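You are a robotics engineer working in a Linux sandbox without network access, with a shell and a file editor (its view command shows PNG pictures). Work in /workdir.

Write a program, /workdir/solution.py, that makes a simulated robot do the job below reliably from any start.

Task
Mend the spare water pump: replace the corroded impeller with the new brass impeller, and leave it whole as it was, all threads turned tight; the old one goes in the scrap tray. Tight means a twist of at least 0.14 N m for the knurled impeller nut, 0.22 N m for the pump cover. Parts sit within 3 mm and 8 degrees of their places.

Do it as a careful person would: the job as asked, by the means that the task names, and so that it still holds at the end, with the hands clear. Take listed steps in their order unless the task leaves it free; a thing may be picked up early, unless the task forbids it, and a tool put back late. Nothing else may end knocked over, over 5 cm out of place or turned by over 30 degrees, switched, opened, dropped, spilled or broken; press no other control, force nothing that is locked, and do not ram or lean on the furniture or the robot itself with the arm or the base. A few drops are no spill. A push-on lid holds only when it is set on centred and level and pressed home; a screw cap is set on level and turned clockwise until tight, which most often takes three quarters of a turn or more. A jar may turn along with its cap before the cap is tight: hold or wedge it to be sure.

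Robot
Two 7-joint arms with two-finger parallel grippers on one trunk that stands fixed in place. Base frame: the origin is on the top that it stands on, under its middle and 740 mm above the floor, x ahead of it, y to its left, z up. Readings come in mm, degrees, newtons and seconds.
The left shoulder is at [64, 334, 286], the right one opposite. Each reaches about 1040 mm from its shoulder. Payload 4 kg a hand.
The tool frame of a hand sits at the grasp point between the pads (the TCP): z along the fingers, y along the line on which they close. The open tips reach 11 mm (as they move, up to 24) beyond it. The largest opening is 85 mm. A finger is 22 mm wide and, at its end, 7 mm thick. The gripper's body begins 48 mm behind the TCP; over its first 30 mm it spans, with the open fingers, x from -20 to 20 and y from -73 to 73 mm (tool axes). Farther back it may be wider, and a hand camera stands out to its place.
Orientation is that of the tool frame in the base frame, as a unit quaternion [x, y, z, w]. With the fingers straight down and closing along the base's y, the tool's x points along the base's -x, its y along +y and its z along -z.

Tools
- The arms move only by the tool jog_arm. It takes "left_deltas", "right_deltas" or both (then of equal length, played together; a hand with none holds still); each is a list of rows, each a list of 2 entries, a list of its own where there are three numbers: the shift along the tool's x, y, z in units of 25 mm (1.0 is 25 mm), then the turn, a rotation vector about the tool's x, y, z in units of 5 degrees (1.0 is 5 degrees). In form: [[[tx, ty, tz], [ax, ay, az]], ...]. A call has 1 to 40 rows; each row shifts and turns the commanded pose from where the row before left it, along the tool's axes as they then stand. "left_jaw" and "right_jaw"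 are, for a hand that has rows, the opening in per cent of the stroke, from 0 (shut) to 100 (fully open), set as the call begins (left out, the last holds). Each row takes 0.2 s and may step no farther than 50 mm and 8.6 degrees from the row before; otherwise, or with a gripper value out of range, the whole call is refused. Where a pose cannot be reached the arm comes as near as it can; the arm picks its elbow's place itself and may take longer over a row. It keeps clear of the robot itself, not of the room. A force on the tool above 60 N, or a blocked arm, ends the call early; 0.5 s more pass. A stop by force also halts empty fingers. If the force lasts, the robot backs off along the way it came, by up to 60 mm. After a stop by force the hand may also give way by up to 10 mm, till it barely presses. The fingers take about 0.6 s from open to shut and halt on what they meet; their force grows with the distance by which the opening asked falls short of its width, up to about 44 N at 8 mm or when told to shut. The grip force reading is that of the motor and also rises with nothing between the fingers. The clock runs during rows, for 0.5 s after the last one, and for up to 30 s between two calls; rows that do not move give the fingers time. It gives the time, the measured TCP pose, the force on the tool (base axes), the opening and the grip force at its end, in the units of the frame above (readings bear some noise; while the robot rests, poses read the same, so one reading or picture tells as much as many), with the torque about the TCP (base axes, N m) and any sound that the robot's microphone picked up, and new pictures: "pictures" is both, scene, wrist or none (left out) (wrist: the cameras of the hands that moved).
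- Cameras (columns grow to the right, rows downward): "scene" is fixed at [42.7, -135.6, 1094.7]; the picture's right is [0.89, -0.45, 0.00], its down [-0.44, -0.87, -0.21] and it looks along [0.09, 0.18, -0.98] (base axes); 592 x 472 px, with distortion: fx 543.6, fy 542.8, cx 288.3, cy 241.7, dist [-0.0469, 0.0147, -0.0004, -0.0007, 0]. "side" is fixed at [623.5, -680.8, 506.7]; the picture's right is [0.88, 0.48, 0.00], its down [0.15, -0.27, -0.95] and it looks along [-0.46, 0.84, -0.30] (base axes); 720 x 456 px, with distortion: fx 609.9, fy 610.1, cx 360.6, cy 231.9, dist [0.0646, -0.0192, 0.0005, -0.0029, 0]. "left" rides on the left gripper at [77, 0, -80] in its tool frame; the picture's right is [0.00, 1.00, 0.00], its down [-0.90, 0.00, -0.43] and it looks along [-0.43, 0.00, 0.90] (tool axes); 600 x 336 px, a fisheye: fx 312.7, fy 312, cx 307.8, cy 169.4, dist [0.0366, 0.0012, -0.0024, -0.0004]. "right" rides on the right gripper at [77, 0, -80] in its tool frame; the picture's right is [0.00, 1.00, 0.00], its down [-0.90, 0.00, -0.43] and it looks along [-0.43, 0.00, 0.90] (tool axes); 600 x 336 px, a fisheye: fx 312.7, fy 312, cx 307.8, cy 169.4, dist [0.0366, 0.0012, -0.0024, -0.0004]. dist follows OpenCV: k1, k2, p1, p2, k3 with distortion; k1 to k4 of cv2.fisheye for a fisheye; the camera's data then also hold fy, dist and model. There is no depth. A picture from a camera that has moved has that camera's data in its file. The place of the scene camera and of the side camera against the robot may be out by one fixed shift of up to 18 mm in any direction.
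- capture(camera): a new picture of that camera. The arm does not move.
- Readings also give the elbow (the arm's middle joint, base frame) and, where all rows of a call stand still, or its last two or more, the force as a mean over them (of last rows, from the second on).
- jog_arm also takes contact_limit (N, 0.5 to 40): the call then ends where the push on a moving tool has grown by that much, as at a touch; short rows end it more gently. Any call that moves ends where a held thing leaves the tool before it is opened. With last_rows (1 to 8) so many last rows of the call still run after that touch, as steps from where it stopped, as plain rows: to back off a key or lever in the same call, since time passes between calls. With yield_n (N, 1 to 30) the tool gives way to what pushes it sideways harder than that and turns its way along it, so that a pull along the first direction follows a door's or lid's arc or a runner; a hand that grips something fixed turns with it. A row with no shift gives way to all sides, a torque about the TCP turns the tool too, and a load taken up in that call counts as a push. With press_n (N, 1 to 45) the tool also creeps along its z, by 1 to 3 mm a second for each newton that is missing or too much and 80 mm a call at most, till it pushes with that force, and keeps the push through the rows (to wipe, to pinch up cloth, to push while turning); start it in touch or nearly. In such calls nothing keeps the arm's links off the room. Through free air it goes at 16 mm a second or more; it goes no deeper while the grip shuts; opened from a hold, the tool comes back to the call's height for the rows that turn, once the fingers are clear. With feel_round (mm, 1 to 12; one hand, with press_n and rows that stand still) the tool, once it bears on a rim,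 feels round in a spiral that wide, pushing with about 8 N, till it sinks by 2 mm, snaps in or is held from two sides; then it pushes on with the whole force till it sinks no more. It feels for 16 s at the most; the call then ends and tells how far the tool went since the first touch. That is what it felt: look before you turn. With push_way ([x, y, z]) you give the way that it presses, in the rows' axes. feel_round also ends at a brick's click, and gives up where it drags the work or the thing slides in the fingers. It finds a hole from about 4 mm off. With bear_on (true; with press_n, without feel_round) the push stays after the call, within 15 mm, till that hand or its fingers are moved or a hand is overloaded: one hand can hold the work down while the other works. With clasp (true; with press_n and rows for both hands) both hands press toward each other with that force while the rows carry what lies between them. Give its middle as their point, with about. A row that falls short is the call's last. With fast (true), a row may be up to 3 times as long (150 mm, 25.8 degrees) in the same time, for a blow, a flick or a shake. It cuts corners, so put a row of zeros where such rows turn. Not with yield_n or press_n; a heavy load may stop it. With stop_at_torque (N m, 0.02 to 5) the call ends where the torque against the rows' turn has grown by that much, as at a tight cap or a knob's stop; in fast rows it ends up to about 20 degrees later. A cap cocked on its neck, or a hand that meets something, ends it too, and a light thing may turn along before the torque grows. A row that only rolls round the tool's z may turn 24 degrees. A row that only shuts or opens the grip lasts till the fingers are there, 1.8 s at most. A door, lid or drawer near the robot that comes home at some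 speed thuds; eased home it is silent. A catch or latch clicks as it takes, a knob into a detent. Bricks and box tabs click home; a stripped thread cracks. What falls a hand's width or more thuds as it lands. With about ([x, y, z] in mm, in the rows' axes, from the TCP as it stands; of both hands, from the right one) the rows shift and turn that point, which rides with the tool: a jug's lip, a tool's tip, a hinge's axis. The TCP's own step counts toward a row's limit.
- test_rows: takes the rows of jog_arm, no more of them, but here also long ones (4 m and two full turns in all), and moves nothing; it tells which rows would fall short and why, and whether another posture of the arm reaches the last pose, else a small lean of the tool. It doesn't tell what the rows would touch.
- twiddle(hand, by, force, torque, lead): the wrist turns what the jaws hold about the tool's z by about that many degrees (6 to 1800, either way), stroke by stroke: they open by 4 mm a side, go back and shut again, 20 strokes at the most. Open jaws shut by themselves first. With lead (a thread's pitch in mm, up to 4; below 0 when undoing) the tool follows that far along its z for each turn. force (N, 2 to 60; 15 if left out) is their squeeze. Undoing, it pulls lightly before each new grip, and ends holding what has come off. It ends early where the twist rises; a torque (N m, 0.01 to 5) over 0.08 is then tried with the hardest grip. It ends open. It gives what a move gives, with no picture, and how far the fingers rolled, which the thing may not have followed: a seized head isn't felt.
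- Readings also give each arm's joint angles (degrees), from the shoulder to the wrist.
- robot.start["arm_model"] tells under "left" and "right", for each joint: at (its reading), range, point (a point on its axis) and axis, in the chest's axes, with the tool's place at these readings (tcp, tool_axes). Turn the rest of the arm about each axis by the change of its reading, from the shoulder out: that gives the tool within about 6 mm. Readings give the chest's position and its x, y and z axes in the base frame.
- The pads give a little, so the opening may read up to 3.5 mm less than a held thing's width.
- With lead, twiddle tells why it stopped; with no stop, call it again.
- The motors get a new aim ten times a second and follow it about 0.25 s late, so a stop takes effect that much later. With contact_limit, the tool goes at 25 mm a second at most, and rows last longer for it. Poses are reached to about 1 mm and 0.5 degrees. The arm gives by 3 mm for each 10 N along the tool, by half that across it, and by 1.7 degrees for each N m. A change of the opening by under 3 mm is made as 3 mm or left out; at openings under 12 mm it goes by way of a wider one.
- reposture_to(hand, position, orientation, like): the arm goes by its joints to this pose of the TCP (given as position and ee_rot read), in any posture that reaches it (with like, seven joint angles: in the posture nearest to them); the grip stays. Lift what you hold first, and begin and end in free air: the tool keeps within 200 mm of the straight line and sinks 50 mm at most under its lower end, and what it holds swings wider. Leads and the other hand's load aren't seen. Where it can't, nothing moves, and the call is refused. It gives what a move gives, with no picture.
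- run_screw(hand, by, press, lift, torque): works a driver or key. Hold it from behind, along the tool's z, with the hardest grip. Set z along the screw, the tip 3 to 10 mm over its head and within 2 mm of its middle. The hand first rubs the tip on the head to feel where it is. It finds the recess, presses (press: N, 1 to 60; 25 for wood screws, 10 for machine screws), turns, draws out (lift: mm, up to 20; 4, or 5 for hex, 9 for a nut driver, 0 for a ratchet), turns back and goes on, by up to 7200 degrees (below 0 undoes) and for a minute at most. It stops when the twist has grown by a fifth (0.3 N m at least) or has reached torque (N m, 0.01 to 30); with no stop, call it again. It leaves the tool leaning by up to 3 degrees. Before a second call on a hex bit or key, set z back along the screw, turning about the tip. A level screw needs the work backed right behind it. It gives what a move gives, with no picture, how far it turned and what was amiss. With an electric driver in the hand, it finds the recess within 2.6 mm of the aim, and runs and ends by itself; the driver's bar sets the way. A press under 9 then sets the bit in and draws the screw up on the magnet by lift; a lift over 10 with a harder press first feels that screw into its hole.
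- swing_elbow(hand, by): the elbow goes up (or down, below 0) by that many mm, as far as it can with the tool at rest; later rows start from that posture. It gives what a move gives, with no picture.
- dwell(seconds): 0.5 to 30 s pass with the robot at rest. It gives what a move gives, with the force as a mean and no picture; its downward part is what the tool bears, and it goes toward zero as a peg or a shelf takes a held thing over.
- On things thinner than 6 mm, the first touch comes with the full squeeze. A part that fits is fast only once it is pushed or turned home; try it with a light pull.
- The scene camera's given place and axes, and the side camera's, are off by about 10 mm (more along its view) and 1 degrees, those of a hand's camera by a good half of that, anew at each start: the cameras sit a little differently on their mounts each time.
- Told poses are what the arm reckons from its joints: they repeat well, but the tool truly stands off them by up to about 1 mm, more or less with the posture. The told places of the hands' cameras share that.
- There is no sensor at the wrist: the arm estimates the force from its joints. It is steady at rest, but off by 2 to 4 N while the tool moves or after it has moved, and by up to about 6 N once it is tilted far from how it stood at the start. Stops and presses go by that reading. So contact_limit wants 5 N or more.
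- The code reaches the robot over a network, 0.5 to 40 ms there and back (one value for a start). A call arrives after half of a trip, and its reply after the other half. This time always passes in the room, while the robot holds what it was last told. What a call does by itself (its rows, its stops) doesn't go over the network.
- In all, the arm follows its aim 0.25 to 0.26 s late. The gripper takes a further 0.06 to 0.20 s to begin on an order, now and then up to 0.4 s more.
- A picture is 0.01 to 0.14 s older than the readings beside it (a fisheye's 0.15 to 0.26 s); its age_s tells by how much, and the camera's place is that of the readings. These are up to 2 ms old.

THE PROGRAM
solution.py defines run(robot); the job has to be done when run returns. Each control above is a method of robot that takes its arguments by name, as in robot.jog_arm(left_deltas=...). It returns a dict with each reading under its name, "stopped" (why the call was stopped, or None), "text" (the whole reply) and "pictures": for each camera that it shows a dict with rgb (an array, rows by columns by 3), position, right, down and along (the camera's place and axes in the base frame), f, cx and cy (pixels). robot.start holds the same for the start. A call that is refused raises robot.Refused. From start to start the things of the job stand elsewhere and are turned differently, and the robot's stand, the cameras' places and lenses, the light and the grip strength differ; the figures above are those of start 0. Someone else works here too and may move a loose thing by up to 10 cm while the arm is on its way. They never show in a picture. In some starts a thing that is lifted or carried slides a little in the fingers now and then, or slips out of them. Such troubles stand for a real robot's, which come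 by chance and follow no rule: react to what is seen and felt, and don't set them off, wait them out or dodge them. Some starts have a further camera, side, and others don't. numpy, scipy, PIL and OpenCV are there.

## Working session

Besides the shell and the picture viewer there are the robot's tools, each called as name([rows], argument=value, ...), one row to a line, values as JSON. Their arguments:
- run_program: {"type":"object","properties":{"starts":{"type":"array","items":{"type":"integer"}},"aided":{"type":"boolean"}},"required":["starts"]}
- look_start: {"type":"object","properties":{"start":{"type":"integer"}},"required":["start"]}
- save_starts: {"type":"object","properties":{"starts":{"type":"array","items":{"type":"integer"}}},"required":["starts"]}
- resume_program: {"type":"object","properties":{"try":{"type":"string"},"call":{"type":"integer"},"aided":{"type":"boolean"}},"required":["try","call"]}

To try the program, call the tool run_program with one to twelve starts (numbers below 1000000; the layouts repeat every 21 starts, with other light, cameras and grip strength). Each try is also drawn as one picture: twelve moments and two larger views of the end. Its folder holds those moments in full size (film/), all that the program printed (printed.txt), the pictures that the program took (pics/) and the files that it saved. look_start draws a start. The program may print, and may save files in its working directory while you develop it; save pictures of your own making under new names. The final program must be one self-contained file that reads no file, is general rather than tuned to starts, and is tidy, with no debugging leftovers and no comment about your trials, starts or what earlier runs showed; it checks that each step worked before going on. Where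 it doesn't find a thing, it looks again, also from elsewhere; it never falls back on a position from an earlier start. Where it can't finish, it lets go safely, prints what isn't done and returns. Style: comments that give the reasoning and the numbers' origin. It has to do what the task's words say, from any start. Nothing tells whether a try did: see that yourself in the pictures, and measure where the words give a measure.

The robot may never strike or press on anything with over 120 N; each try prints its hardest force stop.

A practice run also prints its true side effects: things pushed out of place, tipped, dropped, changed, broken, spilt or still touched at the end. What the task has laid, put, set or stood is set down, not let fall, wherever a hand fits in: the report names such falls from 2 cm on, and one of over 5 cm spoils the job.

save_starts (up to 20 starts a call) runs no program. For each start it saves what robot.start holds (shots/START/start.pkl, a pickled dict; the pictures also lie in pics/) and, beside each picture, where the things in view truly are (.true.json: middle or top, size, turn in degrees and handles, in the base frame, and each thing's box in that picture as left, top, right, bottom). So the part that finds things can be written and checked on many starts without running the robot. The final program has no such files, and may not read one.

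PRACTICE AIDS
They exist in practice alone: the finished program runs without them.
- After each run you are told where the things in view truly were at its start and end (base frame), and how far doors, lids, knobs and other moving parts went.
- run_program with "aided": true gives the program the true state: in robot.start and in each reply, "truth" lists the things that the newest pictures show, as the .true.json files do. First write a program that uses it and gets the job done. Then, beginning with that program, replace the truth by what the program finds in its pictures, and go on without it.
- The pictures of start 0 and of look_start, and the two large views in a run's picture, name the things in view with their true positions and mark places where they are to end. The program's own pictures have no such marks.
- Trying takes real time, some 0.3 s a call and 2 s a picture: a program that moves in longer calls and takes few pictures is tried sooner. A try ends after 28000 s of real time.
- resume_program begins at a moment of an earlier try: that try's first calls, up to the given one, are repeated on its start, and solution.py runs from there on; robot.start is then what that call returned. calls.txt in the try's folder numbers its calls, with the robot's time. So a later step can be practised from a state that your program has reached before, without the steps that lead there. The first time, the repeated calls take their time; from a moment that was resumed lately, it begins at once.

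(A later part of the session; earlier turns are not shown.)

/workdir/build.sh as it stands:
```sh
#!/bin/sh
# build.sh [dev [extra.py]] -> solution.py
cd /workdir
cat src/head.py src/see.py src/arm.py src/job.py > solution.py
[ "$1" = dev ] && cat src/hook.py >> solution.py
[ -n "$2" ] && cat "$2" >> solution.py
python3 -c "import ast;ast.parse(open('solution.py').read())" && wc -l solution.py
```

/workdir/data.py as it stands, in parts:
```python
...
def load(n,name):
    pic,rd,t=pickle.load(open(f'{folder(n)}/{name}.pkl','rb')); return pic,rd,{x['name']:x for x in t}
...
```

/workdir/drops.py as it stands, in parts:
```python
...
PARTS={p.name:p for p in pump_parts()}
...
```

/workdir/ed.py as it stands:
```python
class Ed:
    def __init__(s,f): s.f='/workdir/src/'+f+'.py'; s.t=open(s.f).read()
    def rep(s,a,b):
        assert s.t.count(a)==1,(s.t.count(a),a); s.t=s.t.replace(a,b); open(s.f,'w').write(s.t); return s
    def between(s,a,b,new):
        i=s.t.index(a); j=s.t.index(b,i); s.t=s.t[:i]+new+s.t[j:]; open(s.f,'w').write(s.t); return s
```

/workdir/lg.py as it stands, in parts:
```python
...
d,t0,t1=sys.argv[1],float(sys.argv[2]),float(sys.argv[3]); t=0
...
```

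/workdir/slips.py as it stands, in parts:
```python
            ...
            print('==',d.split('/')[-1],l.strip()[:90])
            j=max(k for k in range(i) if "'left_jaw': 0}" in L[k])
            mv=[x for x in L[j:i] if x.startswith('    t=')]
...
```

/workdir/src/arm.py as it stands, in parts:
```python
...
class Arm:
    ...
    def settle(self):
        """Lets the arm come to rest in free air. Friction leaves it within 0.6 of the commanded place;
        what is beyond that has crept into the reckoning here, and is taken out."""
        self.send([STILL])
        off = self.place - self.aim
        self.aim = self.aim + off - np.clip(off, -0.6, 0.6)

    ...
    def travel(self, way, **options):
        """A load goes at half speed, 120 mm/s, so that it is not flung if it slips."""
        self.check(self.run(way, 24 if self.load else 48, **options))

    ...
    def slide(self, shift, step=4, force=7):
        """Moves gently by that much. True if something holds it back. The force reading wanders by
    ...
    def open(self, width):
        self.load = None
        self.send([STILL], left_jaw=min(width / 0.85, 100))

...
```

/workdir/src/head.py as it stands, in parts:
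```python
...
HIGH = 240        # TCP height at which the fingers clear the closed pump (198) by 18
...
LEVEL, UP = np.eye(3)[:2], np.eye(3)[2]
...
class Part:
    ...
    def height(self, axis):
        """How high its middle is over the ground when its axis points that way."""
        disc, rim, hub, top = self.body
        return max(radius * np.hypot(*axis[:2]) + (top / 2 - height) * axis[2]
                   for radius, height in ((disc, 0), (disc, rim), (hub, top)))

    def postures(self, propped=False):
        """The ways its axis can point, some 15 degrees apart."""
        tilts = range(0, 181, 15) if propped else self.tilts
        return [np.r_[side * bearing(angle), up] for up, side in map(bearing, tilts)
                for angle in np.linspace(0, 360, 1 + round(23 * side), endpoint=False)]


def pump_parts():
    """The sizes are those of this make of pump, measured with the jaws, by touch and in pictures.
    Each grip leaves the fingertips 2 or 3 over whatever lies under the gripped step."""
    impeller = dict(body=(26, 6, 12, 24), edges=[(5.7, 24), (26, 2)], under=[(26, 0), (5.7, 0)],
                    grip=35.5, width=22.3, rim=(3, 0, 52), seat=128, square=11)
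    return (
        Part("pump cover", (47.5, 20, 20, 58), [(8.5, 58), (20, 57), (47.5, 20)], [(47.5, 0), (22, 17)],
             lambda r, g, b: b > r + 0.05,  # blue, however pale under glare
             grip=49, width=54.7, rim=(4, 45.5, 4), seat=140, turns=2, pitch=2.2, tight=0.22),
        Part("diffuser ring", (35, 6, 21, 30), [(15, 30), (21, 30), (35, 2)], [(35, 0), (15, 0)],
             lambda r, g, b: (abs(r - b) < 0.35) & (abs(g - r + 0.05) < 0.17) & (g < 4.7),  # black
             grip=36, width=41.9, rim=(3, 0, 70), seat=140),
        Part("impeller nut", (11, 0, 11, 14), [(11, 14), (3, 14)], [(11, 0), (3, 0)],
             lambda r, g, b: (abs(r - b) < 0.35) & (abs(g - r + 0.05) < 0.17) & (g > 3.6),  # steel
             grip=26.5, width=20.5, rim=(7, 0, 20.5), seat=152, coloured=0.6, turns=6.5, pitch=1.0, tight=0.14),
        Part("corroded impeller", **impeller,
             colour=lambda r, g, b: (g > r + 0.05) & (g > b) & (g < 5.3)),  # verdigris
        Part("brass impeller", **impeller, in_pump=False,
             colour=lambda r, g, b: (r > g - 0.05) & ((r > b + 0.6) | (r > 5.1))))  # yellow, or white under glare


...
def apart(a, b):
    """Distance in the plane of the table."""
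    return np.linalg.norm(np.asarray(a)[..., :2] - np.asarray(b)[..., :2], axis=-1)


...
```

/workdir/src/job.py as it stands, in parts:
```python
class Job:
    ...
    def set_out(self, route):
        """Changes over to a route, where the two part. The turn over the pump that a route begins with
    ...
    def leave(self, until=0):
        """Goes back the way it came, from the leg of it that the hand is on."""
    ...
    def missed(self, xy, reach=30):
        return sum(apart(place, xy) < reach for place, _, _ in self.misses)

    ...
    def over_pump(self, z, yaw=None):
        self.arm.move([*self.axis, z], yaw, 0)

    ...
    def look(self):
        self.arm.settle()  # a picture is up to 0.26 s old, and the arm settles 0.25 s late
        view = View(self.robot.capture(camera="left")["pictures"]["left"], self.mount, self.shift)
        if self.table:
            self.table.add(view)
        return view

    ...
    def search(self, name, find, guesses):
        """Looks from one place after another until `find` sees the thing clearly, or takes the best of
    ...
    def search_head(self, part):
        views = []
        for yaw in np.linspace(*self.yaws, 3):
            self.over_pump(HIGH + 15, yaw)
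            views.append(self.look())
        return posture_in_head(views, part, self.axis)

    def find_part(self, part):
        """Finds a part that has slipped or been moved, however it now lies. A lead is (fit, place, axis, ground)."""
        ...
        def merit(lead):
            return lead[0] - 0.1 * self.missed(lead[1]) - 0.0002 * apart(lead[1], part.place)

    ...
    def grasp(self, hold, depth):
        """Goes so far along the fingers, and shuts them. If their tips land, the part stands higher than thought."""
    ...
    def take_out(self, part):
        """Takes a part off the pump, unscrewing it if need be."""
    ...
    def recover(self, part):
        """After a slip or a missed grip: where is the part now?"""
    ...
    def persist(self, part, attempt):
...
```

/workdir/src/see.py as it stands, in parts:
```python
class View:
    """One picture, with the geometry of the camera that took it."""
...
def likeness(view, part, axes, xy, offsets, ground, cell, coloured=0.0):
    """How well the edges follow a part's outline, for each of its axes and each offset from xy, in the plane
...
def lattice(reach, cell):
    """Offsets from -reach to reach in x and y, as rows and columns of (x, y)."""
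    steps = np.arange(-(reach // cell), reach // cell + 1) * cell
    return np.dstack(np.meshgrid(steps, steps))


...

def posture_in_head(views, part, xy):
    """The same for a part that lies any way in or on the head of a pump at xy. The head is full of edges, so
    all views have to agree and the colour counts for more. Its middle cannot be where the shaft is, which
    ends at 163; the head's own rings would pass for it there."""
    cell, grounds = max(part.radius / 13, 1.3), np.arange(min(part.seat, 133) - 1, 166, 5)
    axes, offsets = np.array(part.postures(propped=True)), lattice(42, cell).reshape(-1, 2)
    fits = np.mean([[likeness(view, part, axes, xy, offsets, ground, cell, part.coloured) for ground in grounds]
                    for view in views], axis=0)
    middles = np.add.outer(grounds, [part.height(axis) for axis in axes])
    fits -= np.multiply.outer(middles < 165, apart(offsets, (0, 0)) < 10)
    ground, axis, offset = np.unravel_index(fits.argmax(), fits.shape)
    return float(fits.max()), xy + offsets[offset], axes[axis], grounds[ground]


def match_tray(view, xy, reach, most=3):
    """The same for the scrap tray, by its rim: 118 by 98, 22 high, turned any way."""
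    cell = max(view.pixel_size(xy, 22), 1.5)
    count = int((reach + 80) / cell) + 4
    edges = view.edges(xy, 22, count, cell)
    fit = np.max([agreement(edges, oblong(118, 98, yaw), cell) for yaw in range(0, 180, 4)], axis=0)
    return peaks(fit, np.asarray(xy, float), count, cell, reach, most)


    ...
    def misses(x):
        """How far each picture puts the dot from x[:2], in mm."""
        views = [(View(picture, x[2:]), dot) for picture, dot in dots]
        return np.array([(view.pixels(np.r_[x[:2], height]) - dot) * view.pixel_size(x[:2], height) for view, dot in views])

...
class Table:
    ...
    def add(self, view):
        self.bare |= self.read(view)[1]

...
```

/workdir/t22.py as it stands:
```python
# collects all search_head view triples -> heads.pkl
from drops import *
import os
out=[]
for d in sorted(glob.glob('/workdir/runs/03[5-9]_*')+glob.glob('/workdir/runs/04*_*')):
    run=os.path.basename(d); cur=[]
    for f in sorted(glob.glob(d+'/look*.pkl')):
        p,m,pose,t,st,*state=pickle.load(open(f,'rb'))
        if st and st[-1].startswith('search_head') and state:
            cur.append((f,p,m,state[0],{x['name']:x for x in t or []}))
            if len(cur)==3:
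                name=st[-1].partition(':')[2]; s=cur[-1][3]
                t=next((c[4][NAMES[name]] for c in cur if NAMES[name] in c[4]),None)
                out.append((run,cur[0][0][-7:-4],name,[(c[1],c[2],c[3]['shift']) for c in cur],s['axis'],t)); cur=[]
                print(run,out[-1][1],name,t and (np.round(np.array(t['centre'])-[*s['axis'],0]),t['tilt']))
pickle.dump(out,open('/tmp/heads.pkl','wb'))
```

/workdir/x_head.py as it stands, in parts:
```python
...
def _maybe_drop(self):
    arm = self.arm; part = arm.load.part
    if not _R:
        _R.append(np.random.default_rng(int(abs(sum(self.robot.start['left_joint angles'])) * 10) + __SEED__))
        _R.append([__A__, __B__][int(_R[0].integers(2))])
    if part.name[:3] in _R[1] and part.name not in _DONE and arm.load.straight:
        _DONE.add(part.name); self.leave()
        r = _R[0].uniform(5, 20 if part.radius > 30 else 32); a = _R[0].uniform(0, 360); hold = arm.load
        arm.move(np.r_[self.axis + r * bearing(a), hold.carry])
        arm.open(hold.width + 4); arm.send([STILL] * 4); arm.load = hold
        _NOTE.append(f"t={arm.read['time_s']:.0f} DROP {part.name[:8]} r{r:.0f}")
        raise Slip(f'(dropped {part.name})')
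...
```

```bash
cd /workdir && export OMP_NUM_THREADS=1 OPENBLAS_NUM_THREADS=1; python3 - <<'E'
import numpy as np
B=np.load('/tmp/B.npy');W=np.load('/tmp/W.npy')
for th in (0.38,0.4,0.43):
  for wh in (5.25,5.3):
    t=lambda r,g,b:(r>g-0.08)&(g>b+th)|(g>wh)
    print(th,wh,t(*B[:,:3].T).mean().round(3),t(*W.T).mean().round(3))
E
cat > /tmp/e.py <<'E'
import sys; sys.path.insert(0,'/workdir')
from ed import Ed
h=Ed('head')
h.rep("(r > g - 0.05) & ((r > b + 0.6) | (r > 5.1))))  # yellow, or white under glare","(r > g - 0.08) & (g > b + 0.4) | (g > 5.25)))  # yellower than wood, or white with glare")
s=Ed('see')
s.between('def posture_in_head(','def match_tray(','''def posture_in_head(views, part, xy):
    """The same for a part that lies any way in or on the head of a pump at xy, but for where the shaft is (up to 163).
    The head is full of edges, so all views have to agree and the colour counts for more."""
    cell, grounds = max(part.radius / 13, 1.3), np.arange(min(part.seat, 133) - 1, 166, 5)
    axes, offsets = np.array(part.postures(propped=True)), lattice(42, cell).reshape(-1, 2)
    fits = np.mean([[likeness(view, part, axes, xy, offsets, ground, cell, part.coloured) for ground in grounds]
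                    for view in views], axis=0)
    middles = np.add.outer(grounds, [part.height(axis) for axis in axes])
    fits -= np.multiply.outer(middles < 165, apart(offsets, (0, 0)) < 10)
    ground, axis, offset = np.unravel_index(fits.argmax(), fits.shape)
    return float(fits.max()), xy + offsets[offset], axes[axis], grounds[ground]


def fit_on_seat(views, part, xy):
    """How well a part fits that sits level on the axis of that pump, home or up to 20 higher."""
    cell, offsets = max(part.radius / 22, 0.7), lattice(5, 1).reshape(-1, 2)
    return np.mean([[likeness(view, part, [UP], xy, offsets, part.seat + rise, cell, part.coloured)
                     for rise in range(0, 21, 4)] for view in views], axis=0).max()


''')
E
python3 /tmp/e.py; python3 t22.py > /dev/null; cat > t31.py <<'E'
from t23 import *
seen={}
for h in sorted(H,key=lambda h:h[2]):
    run,n,name,vs,ax,t=h
    c=t and np.array(t['centre'])-[*ax,0]
    k='out' if not t or c[2]<130 else 'ON ' if np.hypot(*c[:2])<4 and t['tilt']<10 else 'IN '
    key=(run,name,k,k=='IN ' and t['tilt']//20)
    if key in seen: continue
    seen[key]=1
    part=PARTS[name]; views=[View(*v) for v in vs]
    s=f"{name[:5]} {k} {run[-3:]} {n} seat {fit_on_seat(views,part,ax):.2f}"
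    if 'brass' in name or k=='ON ':
        f,xy,a,g=posture_in_head(views,part,ax); e=np.r_[xy,g+part.height(a)]-(t['centre'] if k!='out' else [*ax,0])
        s+=f" free {f:.2f} {np.round(e).astype(int)} {np.degrees(np.arccos(a[2])):.0f}/{t and t['tilt']}"
    print(s,flush=True)
E
timeout 570 python3 t31.py | sort
```

```text
0.38 5.25 0.996 0.031
0.38 5.3 0.995 0.025
0.4 5.25 0.993 0.023
0.4 5.3 0.992 0.017
0.43 5.25 0.984 0.017
0.43 5.3 0.983 0.012
brass IN  232 063 seat 0.09 free 0.72 [-1 -2  0] 0/0
brass IN  233 057 seat -0.03 free 0.53 [0 0 1] 90/93
brass IN  234 076 seat -0.00 free 0.74 [0 1 0] 0/0
brass IN  237 081 seat -0.07 free 0.50 [2 1 1] 90/93
brass IN  237 092 seat 0.13 free 0.70 [ 1 -1 -1] 60/54
brass IN  238 057 seat 0.04 free 0.31 [-2 -3  2] 75/83
brass IN  239 063 seat -0.01 free 0.58 [-1 -2  1] 60/71
brass IN  240 047 seat 0.03 free 0.74 [0 0 0] 0/0
brass IN  241 050 seat 0.05 free 0.45 [ 1 -2  1] 90/93
brass IN  242 051 seat -0.06 free 0.78 [ 0 -1  0] 0/0
brass ON  243 050 seat 0.80 free 0.36 [8 6 5] 15/0
brass out 108 033 seat -0.02 free -0.22 [  8   6 159] 0/27
brass out 214 037 seat -0.00 free -0.05 [ 10   4 150] 30/129
brass out 216 103 seat -0.13 free -0.24 [  8   8 149] 180/37
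corro IN  111 055 seat 0.44
corro IN  224 046 seat 0.02
corro IN  228 038 seat -0.03
corro IN  229 046 seat 0.10
corro IN  230 080 seat -0.10
corro IN  232 047 seat -0.19
corro IN  233 042 seat -0.03
corro IN  234 051 seat 0.30
corro IN  235 040 seat 0.16
corro IN  235 052 seat 0.03
corro IN  237 066 seat 0.10
corro IN  238 036 seat -0.01
corro IN  239 034 seat -0.01
corro IN  240 031 seat -0.07
corro IN  241 034 seat -0.09
corro IN  242 035 seat -0.03
corro IN  243 034 seat -0.01
corro ON  107 026 seat 0.69 free 0.36 [ 6  7 10] 30/0
corro ON  237 034 seat 0.74 free 0.35 [11  2  3] 150/0
corro out 216 052 seat -0.12
corro out 218 037 seat -0.16
corro out 229 084 seat -0.06
corro out 239 047 seat -0.07
diffu IN  230 044 seat 0.52
diffu IN  230 064 seat 0.41
diffu ON  110 020 seat 0.77 free 0.71 [ 1 -2 12] 0/0
diffu ON  226 033 seat 0.19 free 0.30 [-13  -7   8] 120/0
diffu out 110 051 seat 0.40
diffu out 111 019 seat 0.29
diffu out 221 042 seat 0.38
diffu out 232 030 seat 0.33
diffu out 236 028 seat 0.21
impel IN  224 029 seat 0.24
impel IN  227 029 seat 0.01
impel IN  229 029 seat 0.04
impel IN  233 026 seat 0.18
impel IN  234 026 seat 0.14
impel IN  234 036 seat 0.23
impel ON  226 053 seat 0.22 free 0.54 [ 5  8 15] 105/0
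impel out 109 024 seat 0.21
impel out 111 078 seat 0.08
impel out 227 040 seat -0.06
pump  IN  226 023 seat 0.12
pump  out 100 036 seat -0.29
pump  out 107 046 seat -0.35
pump  out 219 024 seat -0.47
pump  out 220 047 seat -0.18
pump  out 225 027 seat -0.35
pump  out 230 025 seat -0.11
pump  out 231 027 seat -0.30
```

```bash
cd /workdir && cat > /tmp/e.py <<'E'
import sys; sys.path.insert(0,'/workdir')
from ed import Ed
j=Ed('job')
j.between('    def search_head(', '    def find_part(', '')
j.rep('''    def find_part(self, part):
        """Finds a part that has slipped or been moved, however it now lies. A lead is (fit, place, axis, ground)."""
''','''    def find_part(self, part, *given):
        """Finds a part on the table, however it lies, unless a given lead is better. A lead is (fit, place, axis, ground)."""
''')
j.rep('''        views, leads, found = [], [], []
''','''        views, leads, found = [], [], []
''')
j.rep('''            if len(views) > 1 and any(merit(one) > 0.65 for one in found):
                self.leave()
                break
        else:
            found.append(self.search_head(part))
''','''            found += given
            if len(views) > 1 and any(merit(one) > 0.65 for one in found):
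                self.leave()
                break
''')
j.between('    def recover(', '    def persist(', '''    def recover(self, part):
        """Finds a part that has slipped, been missed or been moved. It may have dropped back into the pump."""
        self.over_pump(HIGH)
        self.arm.open(85)
        views = []
        for yaw in np.linspace(*self.yaws, 3):
            self.over_pump(HIGH + 15, yaw)
            views.append(self.look())
        # A part on its seat fits by 0.7 or more, the head without it by 0.5 at most.
        part.in_pump = fit_on_seat(views, part, self.axis) > 0.58 and self.missed(self.axis, 8) < 2
        if not part.in_pump:
            fit, *lie = posture_in_head(views, part, self.axis)
            self.find_part(part, (fit + 0.2 * bool(part.square), *lie))  # an impeller's vanes blur its outline

''')
j.rep('''                self.misses.append((place, arm.yaw, 0))
                self.find_part(part)
''','''                self.misses.append((place, arm.yaw, 0))
                self.recover(part)
                if part.in_pump:
                    return self.take_out(part)
''')
h=Ed('hook')
h.rep(" search_head","")
E
python3 /tmp/e.py; sed -i 's/g > 5.25/g > 5.3/' src/head.py; python3 lg.py 041_start237 770 830 | cut -c1-170 | head -50
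```

```text
 t=773.6 n=7 p=[ 20.4 -201.7 255.8] d=[-0.4 -1.8 0.8] yaw=75 F=[-0.1, 0.4, 0.6] Tz=-0.14 w=84.9 g=0.0 J=[118, 37, 45, 72, -25, 81, -150] E=619.0
 TRAY [ 209.9 -176.1] [210.0, -180.0, 11.0]
>> pick:corroded impeller t=774
>>> fish:corroded impeller t=774
 ROUTE [ 16.8 -181.9] slant -90 (90, 8, 4, (([ 16.8, -190.9, 242. ]), (0.0), 0)) tests {'ok': 1}
 t=774.9 n=1 {jaw: 23.52} p=[ 20. -201.7 255. ] d=[-0.8 -1.8 0. ] yaw=75 F=[0.0, 0.3, 0.4] Tz=-0.16 w=20.4 g=0.1
 t=777.4 n=7 {cl: 12} p=[ 16.3 -192.9 242.4] d=[-0.5 -2. 0.4] yaw=0 F=[0.3, 0.3, 1.0] Tz=-0.1 w=20.4 g=0.1 J=[87, 33, -14, 74, 8, 74, -101] E=640.1
 t=780.5 n=13 {cl: 7} p=[ 16.4 -193. 191.1] d=[-0.4 -2.1 0.1] yaw=0 F=[0.3, 1.1, 1.1] Tz=0.08 w=20.4 g=0.1 J=[87, 36, -13, 80, 8, 66, -102] E=629.0
 t=781.6 n=1 {jaw: 0} p=[ 16.5 -192. 190.9] d=[-0.3 -1.1 -0.1] yaw=0 F=[0.2, 3.8, 1.7] Tz=0.09 w=8.4 g=32.4
 t=783.1 n=5 {cl: 7} p=[ 16.8 -192.4 210.6] d=[ 0. -1.5 -0.4] yaw=0 F=[0.2, 3.8, -0.5] Tz=-0.22 w=8.1 g=32.5
 ROUTE [ 209.9 -176.1] slant 90 (90, 8, 4, (([ 209.9, -185.1, 119. ]), (0.0), 0)) tests {'ok': 1}
 t=784.3 n=3 p=[ 21. -201.6 250.1] d=[ 0.2 -1.7 0.1] yaw=0 F=[-0.1, 0.8, -1.5] Tz=0.05 w=8.1 g=33.1
 t=787.8 n=15 p=[ 209.2 -184.6 118.4] d=[-0.7 0.5 -0.6] yaw=0 F=[-0.5, 0.4, 0.1] Tz=0.02 w=8.1 g=33.4 J=[68, 42, -10, 83, 8, 56, -81] E=602.0
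 t=790.1 n=9 {cl: 7} p=[ 209.5 -185.3 86.1] d=[-0.4 -0.2 0.1] yaw=0 F=[0.1, 0.0, -0.3] Tz=-0.03 w=8.1 g=33.2 J=[68, 44, -9, 85, 8, 52, -81] E=588.9
 t=792.1 n=10 {cl: 7} p=[ 208.8 -185.1 66.8] d=[-1.1 0. 18.8] yaw=0 F=[-0.2, 0.9, 1.3] Tz=0.12 w=8.1 g=32.9 J=[69, 46, -9, 86, 9, 49, -81] E=579.8 STOP 7 contacth
 t=793.2 n=5 {cl: 7} p=[ 208.9 -185.3 66.8] d=[-1. -0.2 18.8] yaw=0 F=[-0.1, 0.9, 1.2] Tz=0.13 w=8.1 g=32.5 STOP 3 contacth
 t=794.3 n=1 {jaw: 23.52} p=[ 208.8 -185.3 66.7] d=[-1.1 -0.2 -0.1] yaw=0 F=[0.1, 0.7, 0.9] Tz=0.13 w=19.5 g=0.1
 t=795.2 n=2 p=[ 209.2 -184.4 119.1] d=[-0.7 0.7 0.1] yaw=0 F=[0.1, 1.6, 0.6] Tz=-0.12 w=19.5 g=0.1
>> spot:corroded impeller t=795
 t=795.9 n=1 p=[ 209.2 -184.5 118.7] d=[-0.7 0.6 -0.3] yaw=0 F=[0.1, 1.5, 0.8] Tz=-0.11 w=19.5 g=0.0
 LOOK 70
 FIT 0.59 (([ 209.9, -147.8]), ([ 0., 0., -1.]), 4)
 PART True [ 209.9 -147.8] g4 tilt 180 yaw 90 False true (([ 209., -148., 17.]), 17.0, 176) cpu 0.2
 t=798.4 n=8 p=[ 20.1 -201.3 250.3] d=[-0.7 -1.4 0.3] yaw=0 F=[-1.0, 0.0, -0.2] Tz=-0.07 w=19.5 g=0.1 J=[88, 34, -11, 71, 6, 76, -100] E=637.1
 = scrap False
> scrap:corroded impeller t=798
>> find_tray t=798
 t=801.6 n=10 p=[ 209.1 -175.3 330. ] d=[-0.8 0.8 0. ] yaw=60 F=[1.0, 0.7, 0.4] Tz=0.01 w=19.5 g=0.0 J=[75, 30, 4, 62, -2, 88, -132] E=650.0
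 t=802.3 n=1 p=[ 209.1 -175.3 329.9] d=[-0.8 0.8 -0.1] yaw=60 F=[1.0, 0.7, 0.5] Tz=0.02 w=19.5 g=0.0
 LOOK 71
 t=806.6 n=10 p=[ 19.5 -201.5 250.3] d=[-1.3 -1.6 0.3] yaw=0 F=[0.2, 2.1, -0.1] Tz=-0.09 w=19.5 g=0.0 J=[88, 33, -11, 72, 6, 75, -99] E=637.9
 TRAY [ 210.4 -175.2] [210.0, -180.0, 11.0]
 = scrap True
> refit:brass impeller t=807
>> pick:brass impeller t=807
 ROUTE [ 186.1 -280.3] slant 0 (0, 22.3, 5, (([ 186.1, -280.3, 86.5]), (20.74), 0)) tests {'ok': 1, 'arm': 8}
 t=808.6 n=1 {jaw: 42.70} p=[ 20.5 -202. 250.5] d=[-0.3 -2.1 0.5] yaw=0 F=[0.2, 2.1, -0.2] Tz=-0.13 w=36.9 g=0.1
 t=811.5 n=12 p=[ 186.7 -282.4 88.8] d=[ 0.6 -2.1 2.3] yaw=21 F=[0.0, 1.2, 1.0] Tz=-0.19 w=36.9 g=0.0 J=[81, 54, 5, 62, -5, 65, -96] E=532.8
>>> spot:brass impeller t=812
 t=812.2 n=1 p=[ 186.1 -280.7 86.2] d=[ 0. -0.4 -0.3] yaw=21 F=[0.3, 1.6, 0.0] Tz=-0.12 w=36.9 g=0.1
 LOOK 72
 FIT 0.75 (([ 184.9, -282.6]), ([0., 0., 1.]), 0)
 PART True [ 186. -282.1] g0 tilt 0 yaw 22 False true (([ 185., -283., 12.]), -2.0, 0) cpu 0.2
 t=813.1 n=1 p=[ 186.6 -282.7 86.6] d=[ 0.6 -0.6 0.1] yaw=22 F=[0.1, 1.5, 0.3] Tz=-0.11 w=36.9 g=0.0
 t=816.2 n=13 {cl: 7} p=[ 186.4 -283. 35.3] d=[ 0.4 -0.9 -0.2] yaw=22 F=[0.3, 1.2, 0.7] Tz=0.03 w=36.9 g=0.1 J=[81, 58, 6, 63, -6, 59, -97] E=507.9
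 t=817.3 n=1 {jaw: 0} p=[ 186.4 -283.1 35.6] d=[ 0.4 -1. 0.1] yaw=22 F=[0.3, 0.9, 1.1] Tz=0.03 w=21.9 g=33.1
 t=821.6 n=19 p=[ 20.8 -202. 221.5] d=[ 0. -2.1 0. ] yaw=21 F=[1.9, 1.6, -0.5] Tz=-0.14 w=21.9 g=32.9 J=[97, 34, 5, 75, -3, 71, -113] E=634.0
 t=823.1 n=1 p=[ 21.8 -190.6 222.5] d=[-0.8 -1.7 1. ] yaw=21 F=[0.3, 1.3, -0.2] Tz=-0.08 w=21.9 g=33.2
 t=824.7 n=1 {jaw: 30.94} p=[ 21.8 -190.6 222.5] d=[-0.8 -1.7 1. ] yaw=21 F=[0.2, 1.3, 0.6] Tz=-0.07 w=26.4 g=0.0
 t=826.0 n=4 p=[ 21.8 -190.6 222.5] d=[-0.8 -1.7 1. ] yaw=21 F=[0.2, 1.3, 0.6] Tz=-0.08 w=26.4 g=0.1
```

```bash
cd /workdir && cat > /tmp/e.py <<'E'
import sys; sys.path.insert(0,'/workdir')
from ed import Ed
j=Ed('job')
j.rep('''        self.set_out(way)
        self.grasp(hold, part.standoff)
        if arm.slide(20 * UP):''','''        self.set_out(way)
        arm.settle()
        arm.travel(way[-1:])
        self.grasp(hold, part.standoff)
        if arm.slide(20 * UP):''')
h=Ed('hook')
h.rep('''    def __init__(s, r): s._r = r
    def __getattr__(s, n): return getattr(s._r, n)
''','''    def __init__(s, r): s._r = _Rec(r)
    def __getattr__(s, n): return getattr(s._r, n)
''')
h.rep('''class _Proxy:''','''class _Rec:
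    def __init__(s, r): s._r = r; s._f = open('calls.pkl', 'wb'); pickle.dump(dict(r.start), s._f)
    def __getattr__(s, n):
        f = getattr(s._r, n)
        if n in ('start', 'Refused'): return f
        def g(**k):
            try: r = f(**k)
            except s._r.Refused as e: pickle.dump((n, k, str(e)), s._f); s._f.flush(); raise
            pickle.dump((n, k, {a: b for a, b in r.items() if a != 'truth'}), s._f); s._f.flush(); return r
        return g
class _Proxy:''')
E
python3 /tmp/e.py; sed "s/__SEED__/3/; s/__A__/('imp','bra')/; s/__B__/('dif','bra')/; s/uniform(5, 20 if part.radius > 30 else 32)/uniform(4, 9 if part.radius > 30 else 15 if part.radius > 20 else 25)/; s/\[:11\]//; s/> 1500/> 1900/; s/> 650/> 800/" x_head.py > /tmp/x.py && cp /tmp/x.py x_042.py && ./build.sh dev /tmp/x.py; cp -r src src_042; df -h /workdir | tail -1; du -sh runs
```

```text
1574 solution.py
/dev/vda        252G  8.0G   74G  10% /
6.1G	runs
```

run_program(starts=[244,245,246,247,248,249,250,251], aided=true)

```text
start 244: the program ran to its end; ended at 1077 s after 649 calls; force stops 0; side effects: none; picture: runs/042_start244/film.png
truly, at the start (base frame, mm): new brass impeller middle [232.0, 53.0, 12.0], turned 76.0 degrees; pump cover middle [150.0, -130.0, 169.0], turned 90.0 degrees; scrap tray top [130.0, 60.0, 4.0], turned 0.0 degrees; feed auger middle [274.0, 315.0, 24.0], turned 90.0 degrees
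truly, at the end (base frame, mm): new brass impeller middle [299.0, 150.0, 12.0], turned 50.0 degrees; diffuser ring middle [280.0, -30.0, 15.0], turned 90.0 degrees; knurled impeller nut middle [127.0, 39.0, 22.0], turned -176.0 degrees; pump cover middle [260.0, -299.0, 29.0], turned 90.0 degrees; corroded impeller middle [131.0, 58.0, 16.0], turned 45.0 degrees; scrap tray top [130.0, 60.0, 4.0], turned 0.0 degrees; scrap tray middle [130.0, 60.0, 11.0], turned 90.0 degrees
(dropped impeller nut): looking for it
(dropped brass impeller): looking for it
Stopped: 12 tries with the brass impeller have failed. Not done: fit the brass impeller; screw the nut tight; put the diffuser ring back; screw the cover tight; see that the corroded impeller is still in the tray; lift the hand clear.
t=1076 | {'reach': 172, 'look': 63} | t=303 DROP impeller r13 | t=377 WRONG find_part:impe | t=461 DROP brass im r7 | t=576 FALSE spot:brass impel

start 245: the program ran to its end; ended at 1006 s after 646 calls; force stops 0; side effects: none; picture: runs/042_start245/film.png
truly, at the start (base frame, mm): new brass impeller middle [255.0, -9.0, 12.0], turned 95.0 degrees; pump cover middle [150.0, -130.0, 169.0], turned 90.0 degrees; scrap tray top [130.0, 60.0, 4.0], turned 0.0 degrees
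truly, at the end (base frame, mm): new brass impeller middle [150.0, -130.0, 140.0], turned 88.0 degrees; pump cover middle [150.0, -130.0, 169.0], turned 176.0 degrees; corroded impeller middle [132.0, 60.0, 16.0], turned 45.0 degrees; scrap tray top [130.0, 60.0, 4.0], turned 0.0 degrees; scrap tray middle [130.0, 60.0, 11.0], turned 90.0 degrees
the pump cover slipped from the fingers: looking for it
(dropped impeller nut): looking for it
(dropped brass impeller): looking for it
The impeller nut is tight: 0.46 N m.
The pump cover is tight: 0.76 N m.
The pump is mended.
t=1006 | {'reach': 119, 'look': 57} | t=161 thud | t=340 thud | t=341 DROP impeller r15 | t=486 FALSE spot:brass impel | t=571 DROP brass im r5 | t=750 feel impeller z=184.2

start 246: the program ran to its end; ended at 783 s after 579 calls; force stops 0; side effects: none; picture: runs/042_start246/film.png
truly, at the start (base frame, mm): new brass impeller middle [249.0, -19.0, 12.0], turned 101.0 degrees; pump cover middle [150.0, -130.0, 169.0], turned 90.0 degrees; scrap tray top [130.0, 60.0, 4.0], turned 0.0 degrees
truly, at the end (base frame, mm): new brass impeller middle [150.0, -130.0, 140.0], turned -2.0 degrees; pump cover middle [150.0, -130.0, 169.0], turned -92.0 degrees; corroded impeller middle [138.0, 56.0, 16.0], turned 134.0 degrees; scrap tray top [130.0, 60.0, 4.0], turned 0.0 degrees; scrap tray middle [130.0, 60.0, 11.0], turned 90.0 degrees
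(dropped diffuser ring): looking for it
(dropped brass impeller): looking for it
The impeller nut is tight: 0.36 N m.
The pump cover is tight: 0.75 N m.
The pump is mended.
t=783 | {'reach': 96, 'look': 43} | t=192 DROP diffuser r5 | t=416 DROP brass im r14

start 247: the program ran to its end; ended at 847 s after 921 calls; force stops 0; side effects: wp diffuser is still touched; picture: runs/042_start247/film.png
truly, at the start (base frame, mm): new brass impeller middle [174.0, -321.0, 12.0], turned -37.0 degrees; pump cover middle [20.0, -200.0, 169.0], turned 0.0 degrees; scrap tray top [210.0, -180.0, 4.0], turned -90.0 degrees; feed auger middle [465.0, -324.0, 24.0], turned 0.0 degrees; leaflet middle [309.0, 13.0, 133.0], turned -7.0 degrees; grinding ring middle [608.0, -327.0, 37.0], turned 0.0 degrees; small enamel cup middle [490.0, -230.0, 17.0], turned 0.0 degrees
truly, at the end (base frame, mm): new brass impeller middle [263.0, -299.0, 24.0], turned 45.0 degrees; diffuser ring middle [-13.0, -70.0, 24.0], turned -53.0 degrees; knurled impeller nut middle [-129.0, -260.0, 7.0], turned -37.0 degrees; pump cover middle [-139.0, -163.0, 29.0], turned -44.0 degrees; corroded impeller middle [209.0, -176.0, 16.0], turned 1.0 degrees; scrap tray top [210.0, -180.0, 4.0], turned -90.0 degrees; scrap tray middle [210.0, -180.0, 11.0], turned 0.0 degrees; leaflet middle [309.0, 13.0, 133.0], turned -7.0 degrees
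(dropped diffuser ring): looking for it
(dropped brass impeller): looking for it
Stopped: the brass impeller is nowhere to be seen. Not done: fit the brass impeller; screw the nut tight; put the diffuser ring back; screw the cover tight; see that the corroded impeller is still in the tray; lift the hand clear.
t=847 | {'reach': 408, 'look': 69} | t=166 DROP diffuser r7 | t=203 WRONG find_part:diff | t=469 DROP brass im r6 | t=576 FALSE spot:brass impel | t=638 FALSE spot:brass impel | t=736 WRONG spot:brass imp | t=760 FALSE spot:brass impel

start 248: the program ran to its end; ended at 1922 s after 1190 calls; force stops 0; side effects: none; picture: runs/042_start248/film.png
truly, at the start (base frame, mm): new brass impeller middle [288.0, -93.0, 12.0], turned 112.0 degrees; pump cover middle [150.0, -130.0, 169.0], turned 90.0 degrees; scrap tray top [130.0, 60.0, 4.0], turned 0.0 degrees
truly, at the end (base frame, mm): new brass impeller middle [150.0, -130.0, 140.0], turned -1.0 degrees; diffuser ring middle [260.0, -1.0, 15.0], turned 135.0 degrees; knurled impeller nut middle [303.0, -195.0, 10.0], turned 141.0 degrees; pump cover middle [260.0, -270.0, 29.0], turned -178.0 degrees; corroded impeller middle [138.0, 57.0, 16.0], turned 135.0 degrees; scrap tray top [130.0, 60.0, 4.0], turned 0.0 degrees; scrap tray middle [130.0, 60.0, 11.0], turned 90.0 degrees
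(dropped impeller nut): looking for it
(dropped brass impeller): looking for it
Stopped: gym cap. Not done: screw the nut tight; put the diffuser ring back; screw the cover tight; see that the corroded impeller is still in the tray; lift the hand clear.
t=1922 | {'reach': 450, 'look': 138} | t=311 DROP impeller r8 | t=476 WRONG spot:impeller  | t=552 DROP brass im r6 | t=682 FALSE spot:brass impel | t=777 WRONG find_part:bras | t=887 WRONG find_part:bras | t=904 WRONG spot:brass imp | t=1014 WRONG find_part:bras | t=1037 FALSE spot:brass impel | t=1134 WRONG find_part:bras | t=1161 WRONG spot:brass imp | t=1186 FALSE spot:brass impel | t=1295 WRONG spot:brass imp | t=1431 FALSE spot:impeller nu

start 249: the program ran to its end; ended at 1816 s after 1675 calls; force stops 0; side effects: none; picture: runs/042_start249/film.png
truly, at the start (base frame, mm): new brass impeller middle [157.0, -326.0, 12.0], turned -17.0 degrees; pump cover middle [20.0, -200.0, 169.0], turned 0.0 degrees; scrap tray top [210.0, -180.0, 4.0], turned -90.0 degrees; leaflet middle [332.0, 48.0, 133.0], turned -16.0 degrees; yoke middle [386.0, -195.0, 19.0], turned 0.0 degrees; small enamel cup middle [490.0, -230.0, 17.0], turned 0.0 degrees
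truly, at the end (base frame, mm): new brass impeller middle [260.0, -301.0, 24.0], turned 60.0 degrees; diffuser ring middle [-165.0, -266.0, 15.0], turned -2.0 degrees; pump cover middle [-142.0, -147.0, 29.0], turned -137.0 degrees; corroded impeller middle [20.0, -200.0, 140.0], turned 90.0 degrees; scrap tray top [240.0, -204.0, 4.0], turned -91.0 degrees; scrap tray middle [240.0, -204.0, 11.0], turned -1.0 degrees
(dropped impeller nut): looking for it
(dropped brass impeller): looking for it
the fingers caught something else than the brass impeller: looking for it
the fingers missed the brass impeller: looking for it
solution.py:380: RuntimeWarning: invalid value encountered in scalar divide
  return np.degrees(np.angle(total)) / 4, np.abs(total) / (np.abs(edges[near]) ** 3).sum()
the fingers missed the brass impeller: looking for it
the fingers caught something else than the impeller nut: looking for it
the arm did not get where it was sent (out of reach): trying another way
Stopped: gym cap. Not done: screw the nut tight; put the diffuser ring back; screw the cover tight; see that the corroded impeller is still in the tray; lift the hand clear.
t=1816 | {'reach': 801, 'look': 149} | t=340 DROP impeller r11 | t=446 WRONG find_part:impe | t=544 DROP brass im r5 | t=743 FALSE spot:brass impel | t=804 WRONG find_part:bras | t=913 WRONG find_part:bras | t=933 FALSE spot:brass impel | t=1009 WRONG find_part:bras | t=1084 WRONG find_part:bras | t=1106 FALSE spot:brass impel | t=1191 WRONG find_part:bras | t=1307 WRONG find_part:bras | t=1394 WRONG find_part:bras | t=1412 WRONG spot:brass imp

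start 250: the program ran to its end; ended at 764 s after 490 calls; force stops 0; side effects: none; picture: runs/042_start250/film.png
truly, at the start (base frame, mm): new brass impeller middle [279.0, 12.0, 12.0], turned 82.0 degrees; pump cover middle [150.0, -130.0, 169.0], turned 90.0 degrees; scrap tray top [130.0, 60.0, 4.0], turned 0.0 degrees
truly, at the end (base frame, mm): new brass impeller middle [150.0, -130.0, 140.0], turned 89.0 degrees; diffuser ring middle [-78.0, -190.0, 15.0], turned 91.0 degrees; knurled impeller nut middle [304.0, -77.0, 10.0], turned -169.0 degrees; pump cover middle [276.0, -267.0, 29.0], turned -178.0 degrees; corroded impeller middle [137.0, 58.0, 16.0], turned 135.0 degrees; scrap tray top [130.0, 60.0, 4.0], turned 0.0 degrees; scrap tray middle [130.0, 60.0, 11.0], turned 90.0 degrees
(dropped impeller nut): looking for it
the fingers missed the impeller nut: looking for it
(dropped brass impeller): looking for it
Stopped: it found no way there; nothing moved. Not done: screw the nut tight; put the diffuser ring back; screw the cover tight; see that the corroded impeller is still in the tray; lift the hand clear.
solution.py:682: RuntimeWarning: invalid value encountered in divide
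  goal, along = (self.aim + shift, self.yaw, self.lean), shift / np.linalg.norm(shift)
t=764 | {'reach': 100, 'look': 48} | t=310 DROP impeller r8 | t=573 DROP brass im r13 | t=676 feel brass im z=163.2 | t=704 feel impeller z=178.1 | t=752 FALSE spot:impeller nu

start 251: the program ran to its end; ended at 903 s after 827 calls; force stops 0; side effects: none; picture: runs/042_start251/film.png
truly, at the start (base frame, mm): new brass impeller middle [209.0, -305.0, 12.0], turned 0.0 degrees; pump cover middle [20.0, -200.0, 169.0], turned 0.0 degrees; scrap tray top [210.0, -180.0, 4.0], turned -90.0 degrees; leaflet middle [364.0, 90.0, 133.0], turned 16.0 degrees; feed auger middle [465.0, -324.0, 24.0], turned 0.0 degrees; yoke middle [386.0, -195.0, 19.0], turned 0.0 degrees; small enamel cup middle [490.0, -230.0, 17.0], turned 0.0 degrees; grinding ring middle [608.0, -327.0, 37.0], turned 0.0 degrees
truly, at the end (base frame, mm): new brass impeller middle [20.0, -200.0, 140.0], turned -1.0 degrees; pump cover middle [20.0, -200.0, 169.0], turned 45.0 degrees; corroded impeller middle [209.0, -180.0, 16.0], turned 0.0 degrees; scrap tray top [210.0, -180.0, 4.0], turned -90.0 degrees; scrap tray middle [210.0, -180.0, 11.0], turned 0.0 degrees
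(dropped diffuser ring): looking for it
the arm did not get where it was sent (out of reach): trying another way
(dropped brass impeller): looking for it
The impeller nut is tight: 0.36 N m.
The pump cover is tight: 1.02 N m.
The pump is mended.
t=903 | {'reach': 128, 'look': 38} | t=184 DROP diffuser r7 | t=477 DROP brass im r5
```

```bash
cd /workdir; cat lg.py; cat > ev.py <<'E'
# ev.py RUN t0 t1: events only
import sys,re
t=0
for l in open(f'/workdir/runs/{sys.argv[1]}/log.txt'):
    m=re.search(r't=([\d.]+)',l)
    if m: t=float(m.group(1))
    if not float(sys.argv[2])<=t<=float(sys.argv[3]): continue
    if l.startswith('    t=') and "'left_jaw': 0}" not in l or 'FIT' in l or 'LOOK' in l or 'REACH' in l or ('ROUTE' in l and ' None ' in l) or 'find_tray' in l or 'TRAY' in l or '= put' in l: continue
    if l.startswith('>') and ('spot' in l or 'find_part' in l): continue
    l=re.sub(r"array|np\.\w+|cpu.*|tests.*|F=\[.*?\]|Tz=\S+|d=\[.*?\]|n=1 \{'left_jaw': 0\}",'',l); l=re.sub(r'[ ()\[\],]+',' ',l)
    print(l.strip()[:150])
E
echo; python3 ev.py 042_start244 460 700 | head -40; echo; python3 ev.py 042_start250 690 770
```

```text
import sys,re
# lg.py RUNDIR t0 t1 [nomoves]  -> compact log excerpt
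d,t0,t1=sys.argv[1],float(sys.argv[2]),float(sys.argv[3]); t=0
for l in open(f'/workdir/runs/{d}/log.txt'):
    m=re.search(r't=([0-9.]+)',l)
    if m: t=float(m.group(1))
    if t0<=t<=t1 and not (len(sys.argv)>4 and l.startswith('    t=')):
        l=re.sub(r'np\.(float|int)\d+|array','',l); l=re.sub(r'(\d\.\d\d)\d+',r'\1',l); l=re.sub(r' +',' ',l)
        l=l.replace("stopped in row","STOP").replace("(left hand): the force on the tool changed by as much as was asked; the commanded pose now lies on the row's line, as far along as t","contact").replace("'contact_limit'","cl").replace("'left_jaw'","jaw").replace(' lean=0','').replace(' {}','')
        print(l.rstrip()[:230])

!! refit Slip ' dropped brass impeller '
> recover:brass impeller t=462
PART None 148.2 -150.1 g127 tilt 75 yaw -110 False true 149. -148. 156. 37.0 79
PART None 148.2 -150.1 g127 tilt 75 yaw -110 False true 149. -148. 156. 37.0 79
> refit:brass impeller t=512
>> pick:brass impeller t=512
>>> fish:brass impeller t=512
ROUTE 149.9 -145.3 slant -90 -90 8 4 152.9 -136.8 241.2 -19.56521739130436 0
t=521.0 p= 151.7 -140.4 192.1 yaw=-20 lean=0 w=8.0 g=42.5
>> lay_aside:brass impeller t=522
ROUTE 280.3 -188.9 slant -90 -90 8 4 288.8 -192. 115. -109.56521739130436 0
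PART True 252. -185.4 g0 tilt 180 yaw -200 False true 253. -186. 12. -177.0 180
= refit False
> refit:brass impeller t=538
>> pick:brass impeller t=538
ROUTE 252. -185.4 slant 142 -142 52 4 288.1 -168.2 72.2 -154.56521739130437 -38
PART True 252. -185.4 g0 tilt 180 yaw -200 False true 253. -186. 12. -177.0 180
t=549.5 p= 260.2 -181.5 32. yaw=-155 lean=-38 w=48.0 g=42.4
>> lay_aside:brass impeller t=550
ROUTE 260.3 71.1 slant -142 -142 52 4 216.3 50.1 77.2 -154.56521739130437 38
PART True 280.4 81.7 g0 tilt 180 yaw -200 False true 282. 82. 12. -177.0 180
= refit False
> refit:brass impeller t=571
>> pick:brass impeller t=571
ROUTE 280.4 81.7 slant 142 -142 52 4 316.6 98.9 72.2 -154.56521739130437 -38
PART False 280.4 81.7 g0 tilt 180 yaw -200 False true 215. 42. 12. -176.0 180
>>> recover:brass impeller t=580
PART None 214.8 40.6 g0 tilt 180 yaw -200 False true 215. 42. 12. -176.0 180
PART None 214.8 40.6 g0 tilt 180 yaw -200 False true 215. 42. 12. -176.0 180
ROUTE 214.8 40.6 slant 142 -142 52 4 252.5 27.2 72.2 -199.56521739130437 -38
PART True 213.6 43. g0 tilt 180 yaw -200 False true 215. 42. 12. -176.0 180
t=655.5 p= 222.4 39.7 31.4 yaw=-200 lean=-38 w=48.0 g=42.8
>> lay_aside:brass impeller t=656
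ROUTE 280.3 81.1 slant -142 -142 52 5 236.3 60.1 77.2 -154.56521739130437 38
PART True 298.1 89.3 g0 tilt 180 yaw -155 False true 300. 90. 12. -130.0 180
= refit False
> refit:brass impeller t=676
>> pick:brass impeller t=676
ROUTE 298.1 89.3 slant 142 -142 52 4 335.8 75.9 72.2 -199.56521739130437 -38
PART True 299.2 90.5 g0 tilt 180 yaw -155 False true 300. 90. 12. -130.0 180

t=690.3 p= 268.5 -101.3 26.2 yaw=9 lean=0 w=21.2 g=43.6
>> seat:impeller nut t=690
= seat False
>> lay_aside:impeller nut t=706
ROUTE 300.1 -78.7 slant -180 -180 20.5 4 294.5 -45. 56. 99.40320288941493 38
PART True 298.9 -80.8 g0 tilt 180 yaw 144 False true 304. -85. 7. 33.0 180
= refit False
> refit:impeller nut t=723
>> pick:impeller nut t=723
ROUTE 298.9 -80.8 slant 142 -142 20.5 4 293.5 -48.7 56.4 -80.59679711058507 -38
PART True 299.9 -87.5 g0 tilt 180 yaw 144 False true 304. -85. 7. 33.0 180
t=734.0 p= 299.4 -77.5 28.2 yaw=-81 lean=-38 w=20.4 g=43.7
>> lay_aside:impeller nut t=734
ROUTE 300.1 -78.7 slant -142 -142 20.5 5 293.5 -39.2 55.9 99.40320288941493 38
PART False 300.1 -78.7 g0 tilt 90 yaw 324 False true 304. -77. 10. -169.0 90
!! straighten Refused 'it found no way there; nothing moved'
!! lay_aside Refused 'it found no way there; nothing moved'
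!! refit Refused 'it found no way there; nothing moved'
> let_go t=763
```

```bash
cd /workdir && python3 ev.py 042_start247 469 850 | head -60
```

```text
> recover:brass impeller t=470
PART None 14.1 -178. g127 tilt 90 yaw 90 False true 15. -179. 152. 15.0 93
PART None 14.1 -178. g127 tilt 90 yaw 90 False true 15. -179. 152. 15.0 93
> refit:brass impeller t=551
>> pick:brass impeller t=551
>>> fish:brass impeller t=551
ROUTE 14.1 -178. slant -90 90 8 4 14.1 -187. 242. 0.0 0
t=559.9 p= 14.1 -187.1 191.2 yaw=0 lean=0 w=7.9 g=34.8
>> lay_aside:brass impeller t=561
ROUTE 261.4 -299.5 slant 90 90 8 4 267.8 -305.9 115. 45.0 0
PART False 261.4 -299.5 g0 tilt 128 yaw 135 False true 263. -299. 24. 45.0 90
PART None 268.9 -299.3 g0 tilt 128 yaw -54 False true 263. -299. 24. 45.0 90
= refit False
> refit:brass impeller t=631
>> pick:brass impeller t=631
ROUTE 268.9 -299.3 slant -128 128 52 5 264.7 -293.6 87.4 -53.84210526315792 0
PART False 268.9 -299.3 g0 tilt 128 yaw -54 False true 263. -299. 24. 45.0 90
>>> recover:brass impeller t=641
PART None 268.8 -300.7 g0 tilt 128 yaw -63 False true 263. -299. 24. 45.0 90
PART None 268.8 -300.7 g0 tilt 128 yaw -63 False true 263. -299. 24. 45.0 90
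ROUTE 268.8 -300.7 slant -128 -128 52 5 265.6 -294.4 87.4 117.15789473684208 0
PART True 265.3 -304.2 g0 tilt 180 yaw -63 False true 263. -299. 24. 45.0 90 WRONG
ROUTE 265.3 -304.2 slant 142 142 52 4 277.6 -266.1 72.2 72.15789473684208 38
PART False 265.3 -304.2 g0 tilt 180 yaw -63 False true 263. -299. 24. 45.0 90
>>> recover:brass impeller t=763
!! find_part Trouble 'the brass impeller is nowhere to be seen'
!! recover Trouble 'the brass impeller is nowhere to be seen'
!! pick Trouble 'the brass impeller is nowhere to be seen'
!! refit Trouble 'the brass impeller is nowhere to be seen'
> let_go t=843
```

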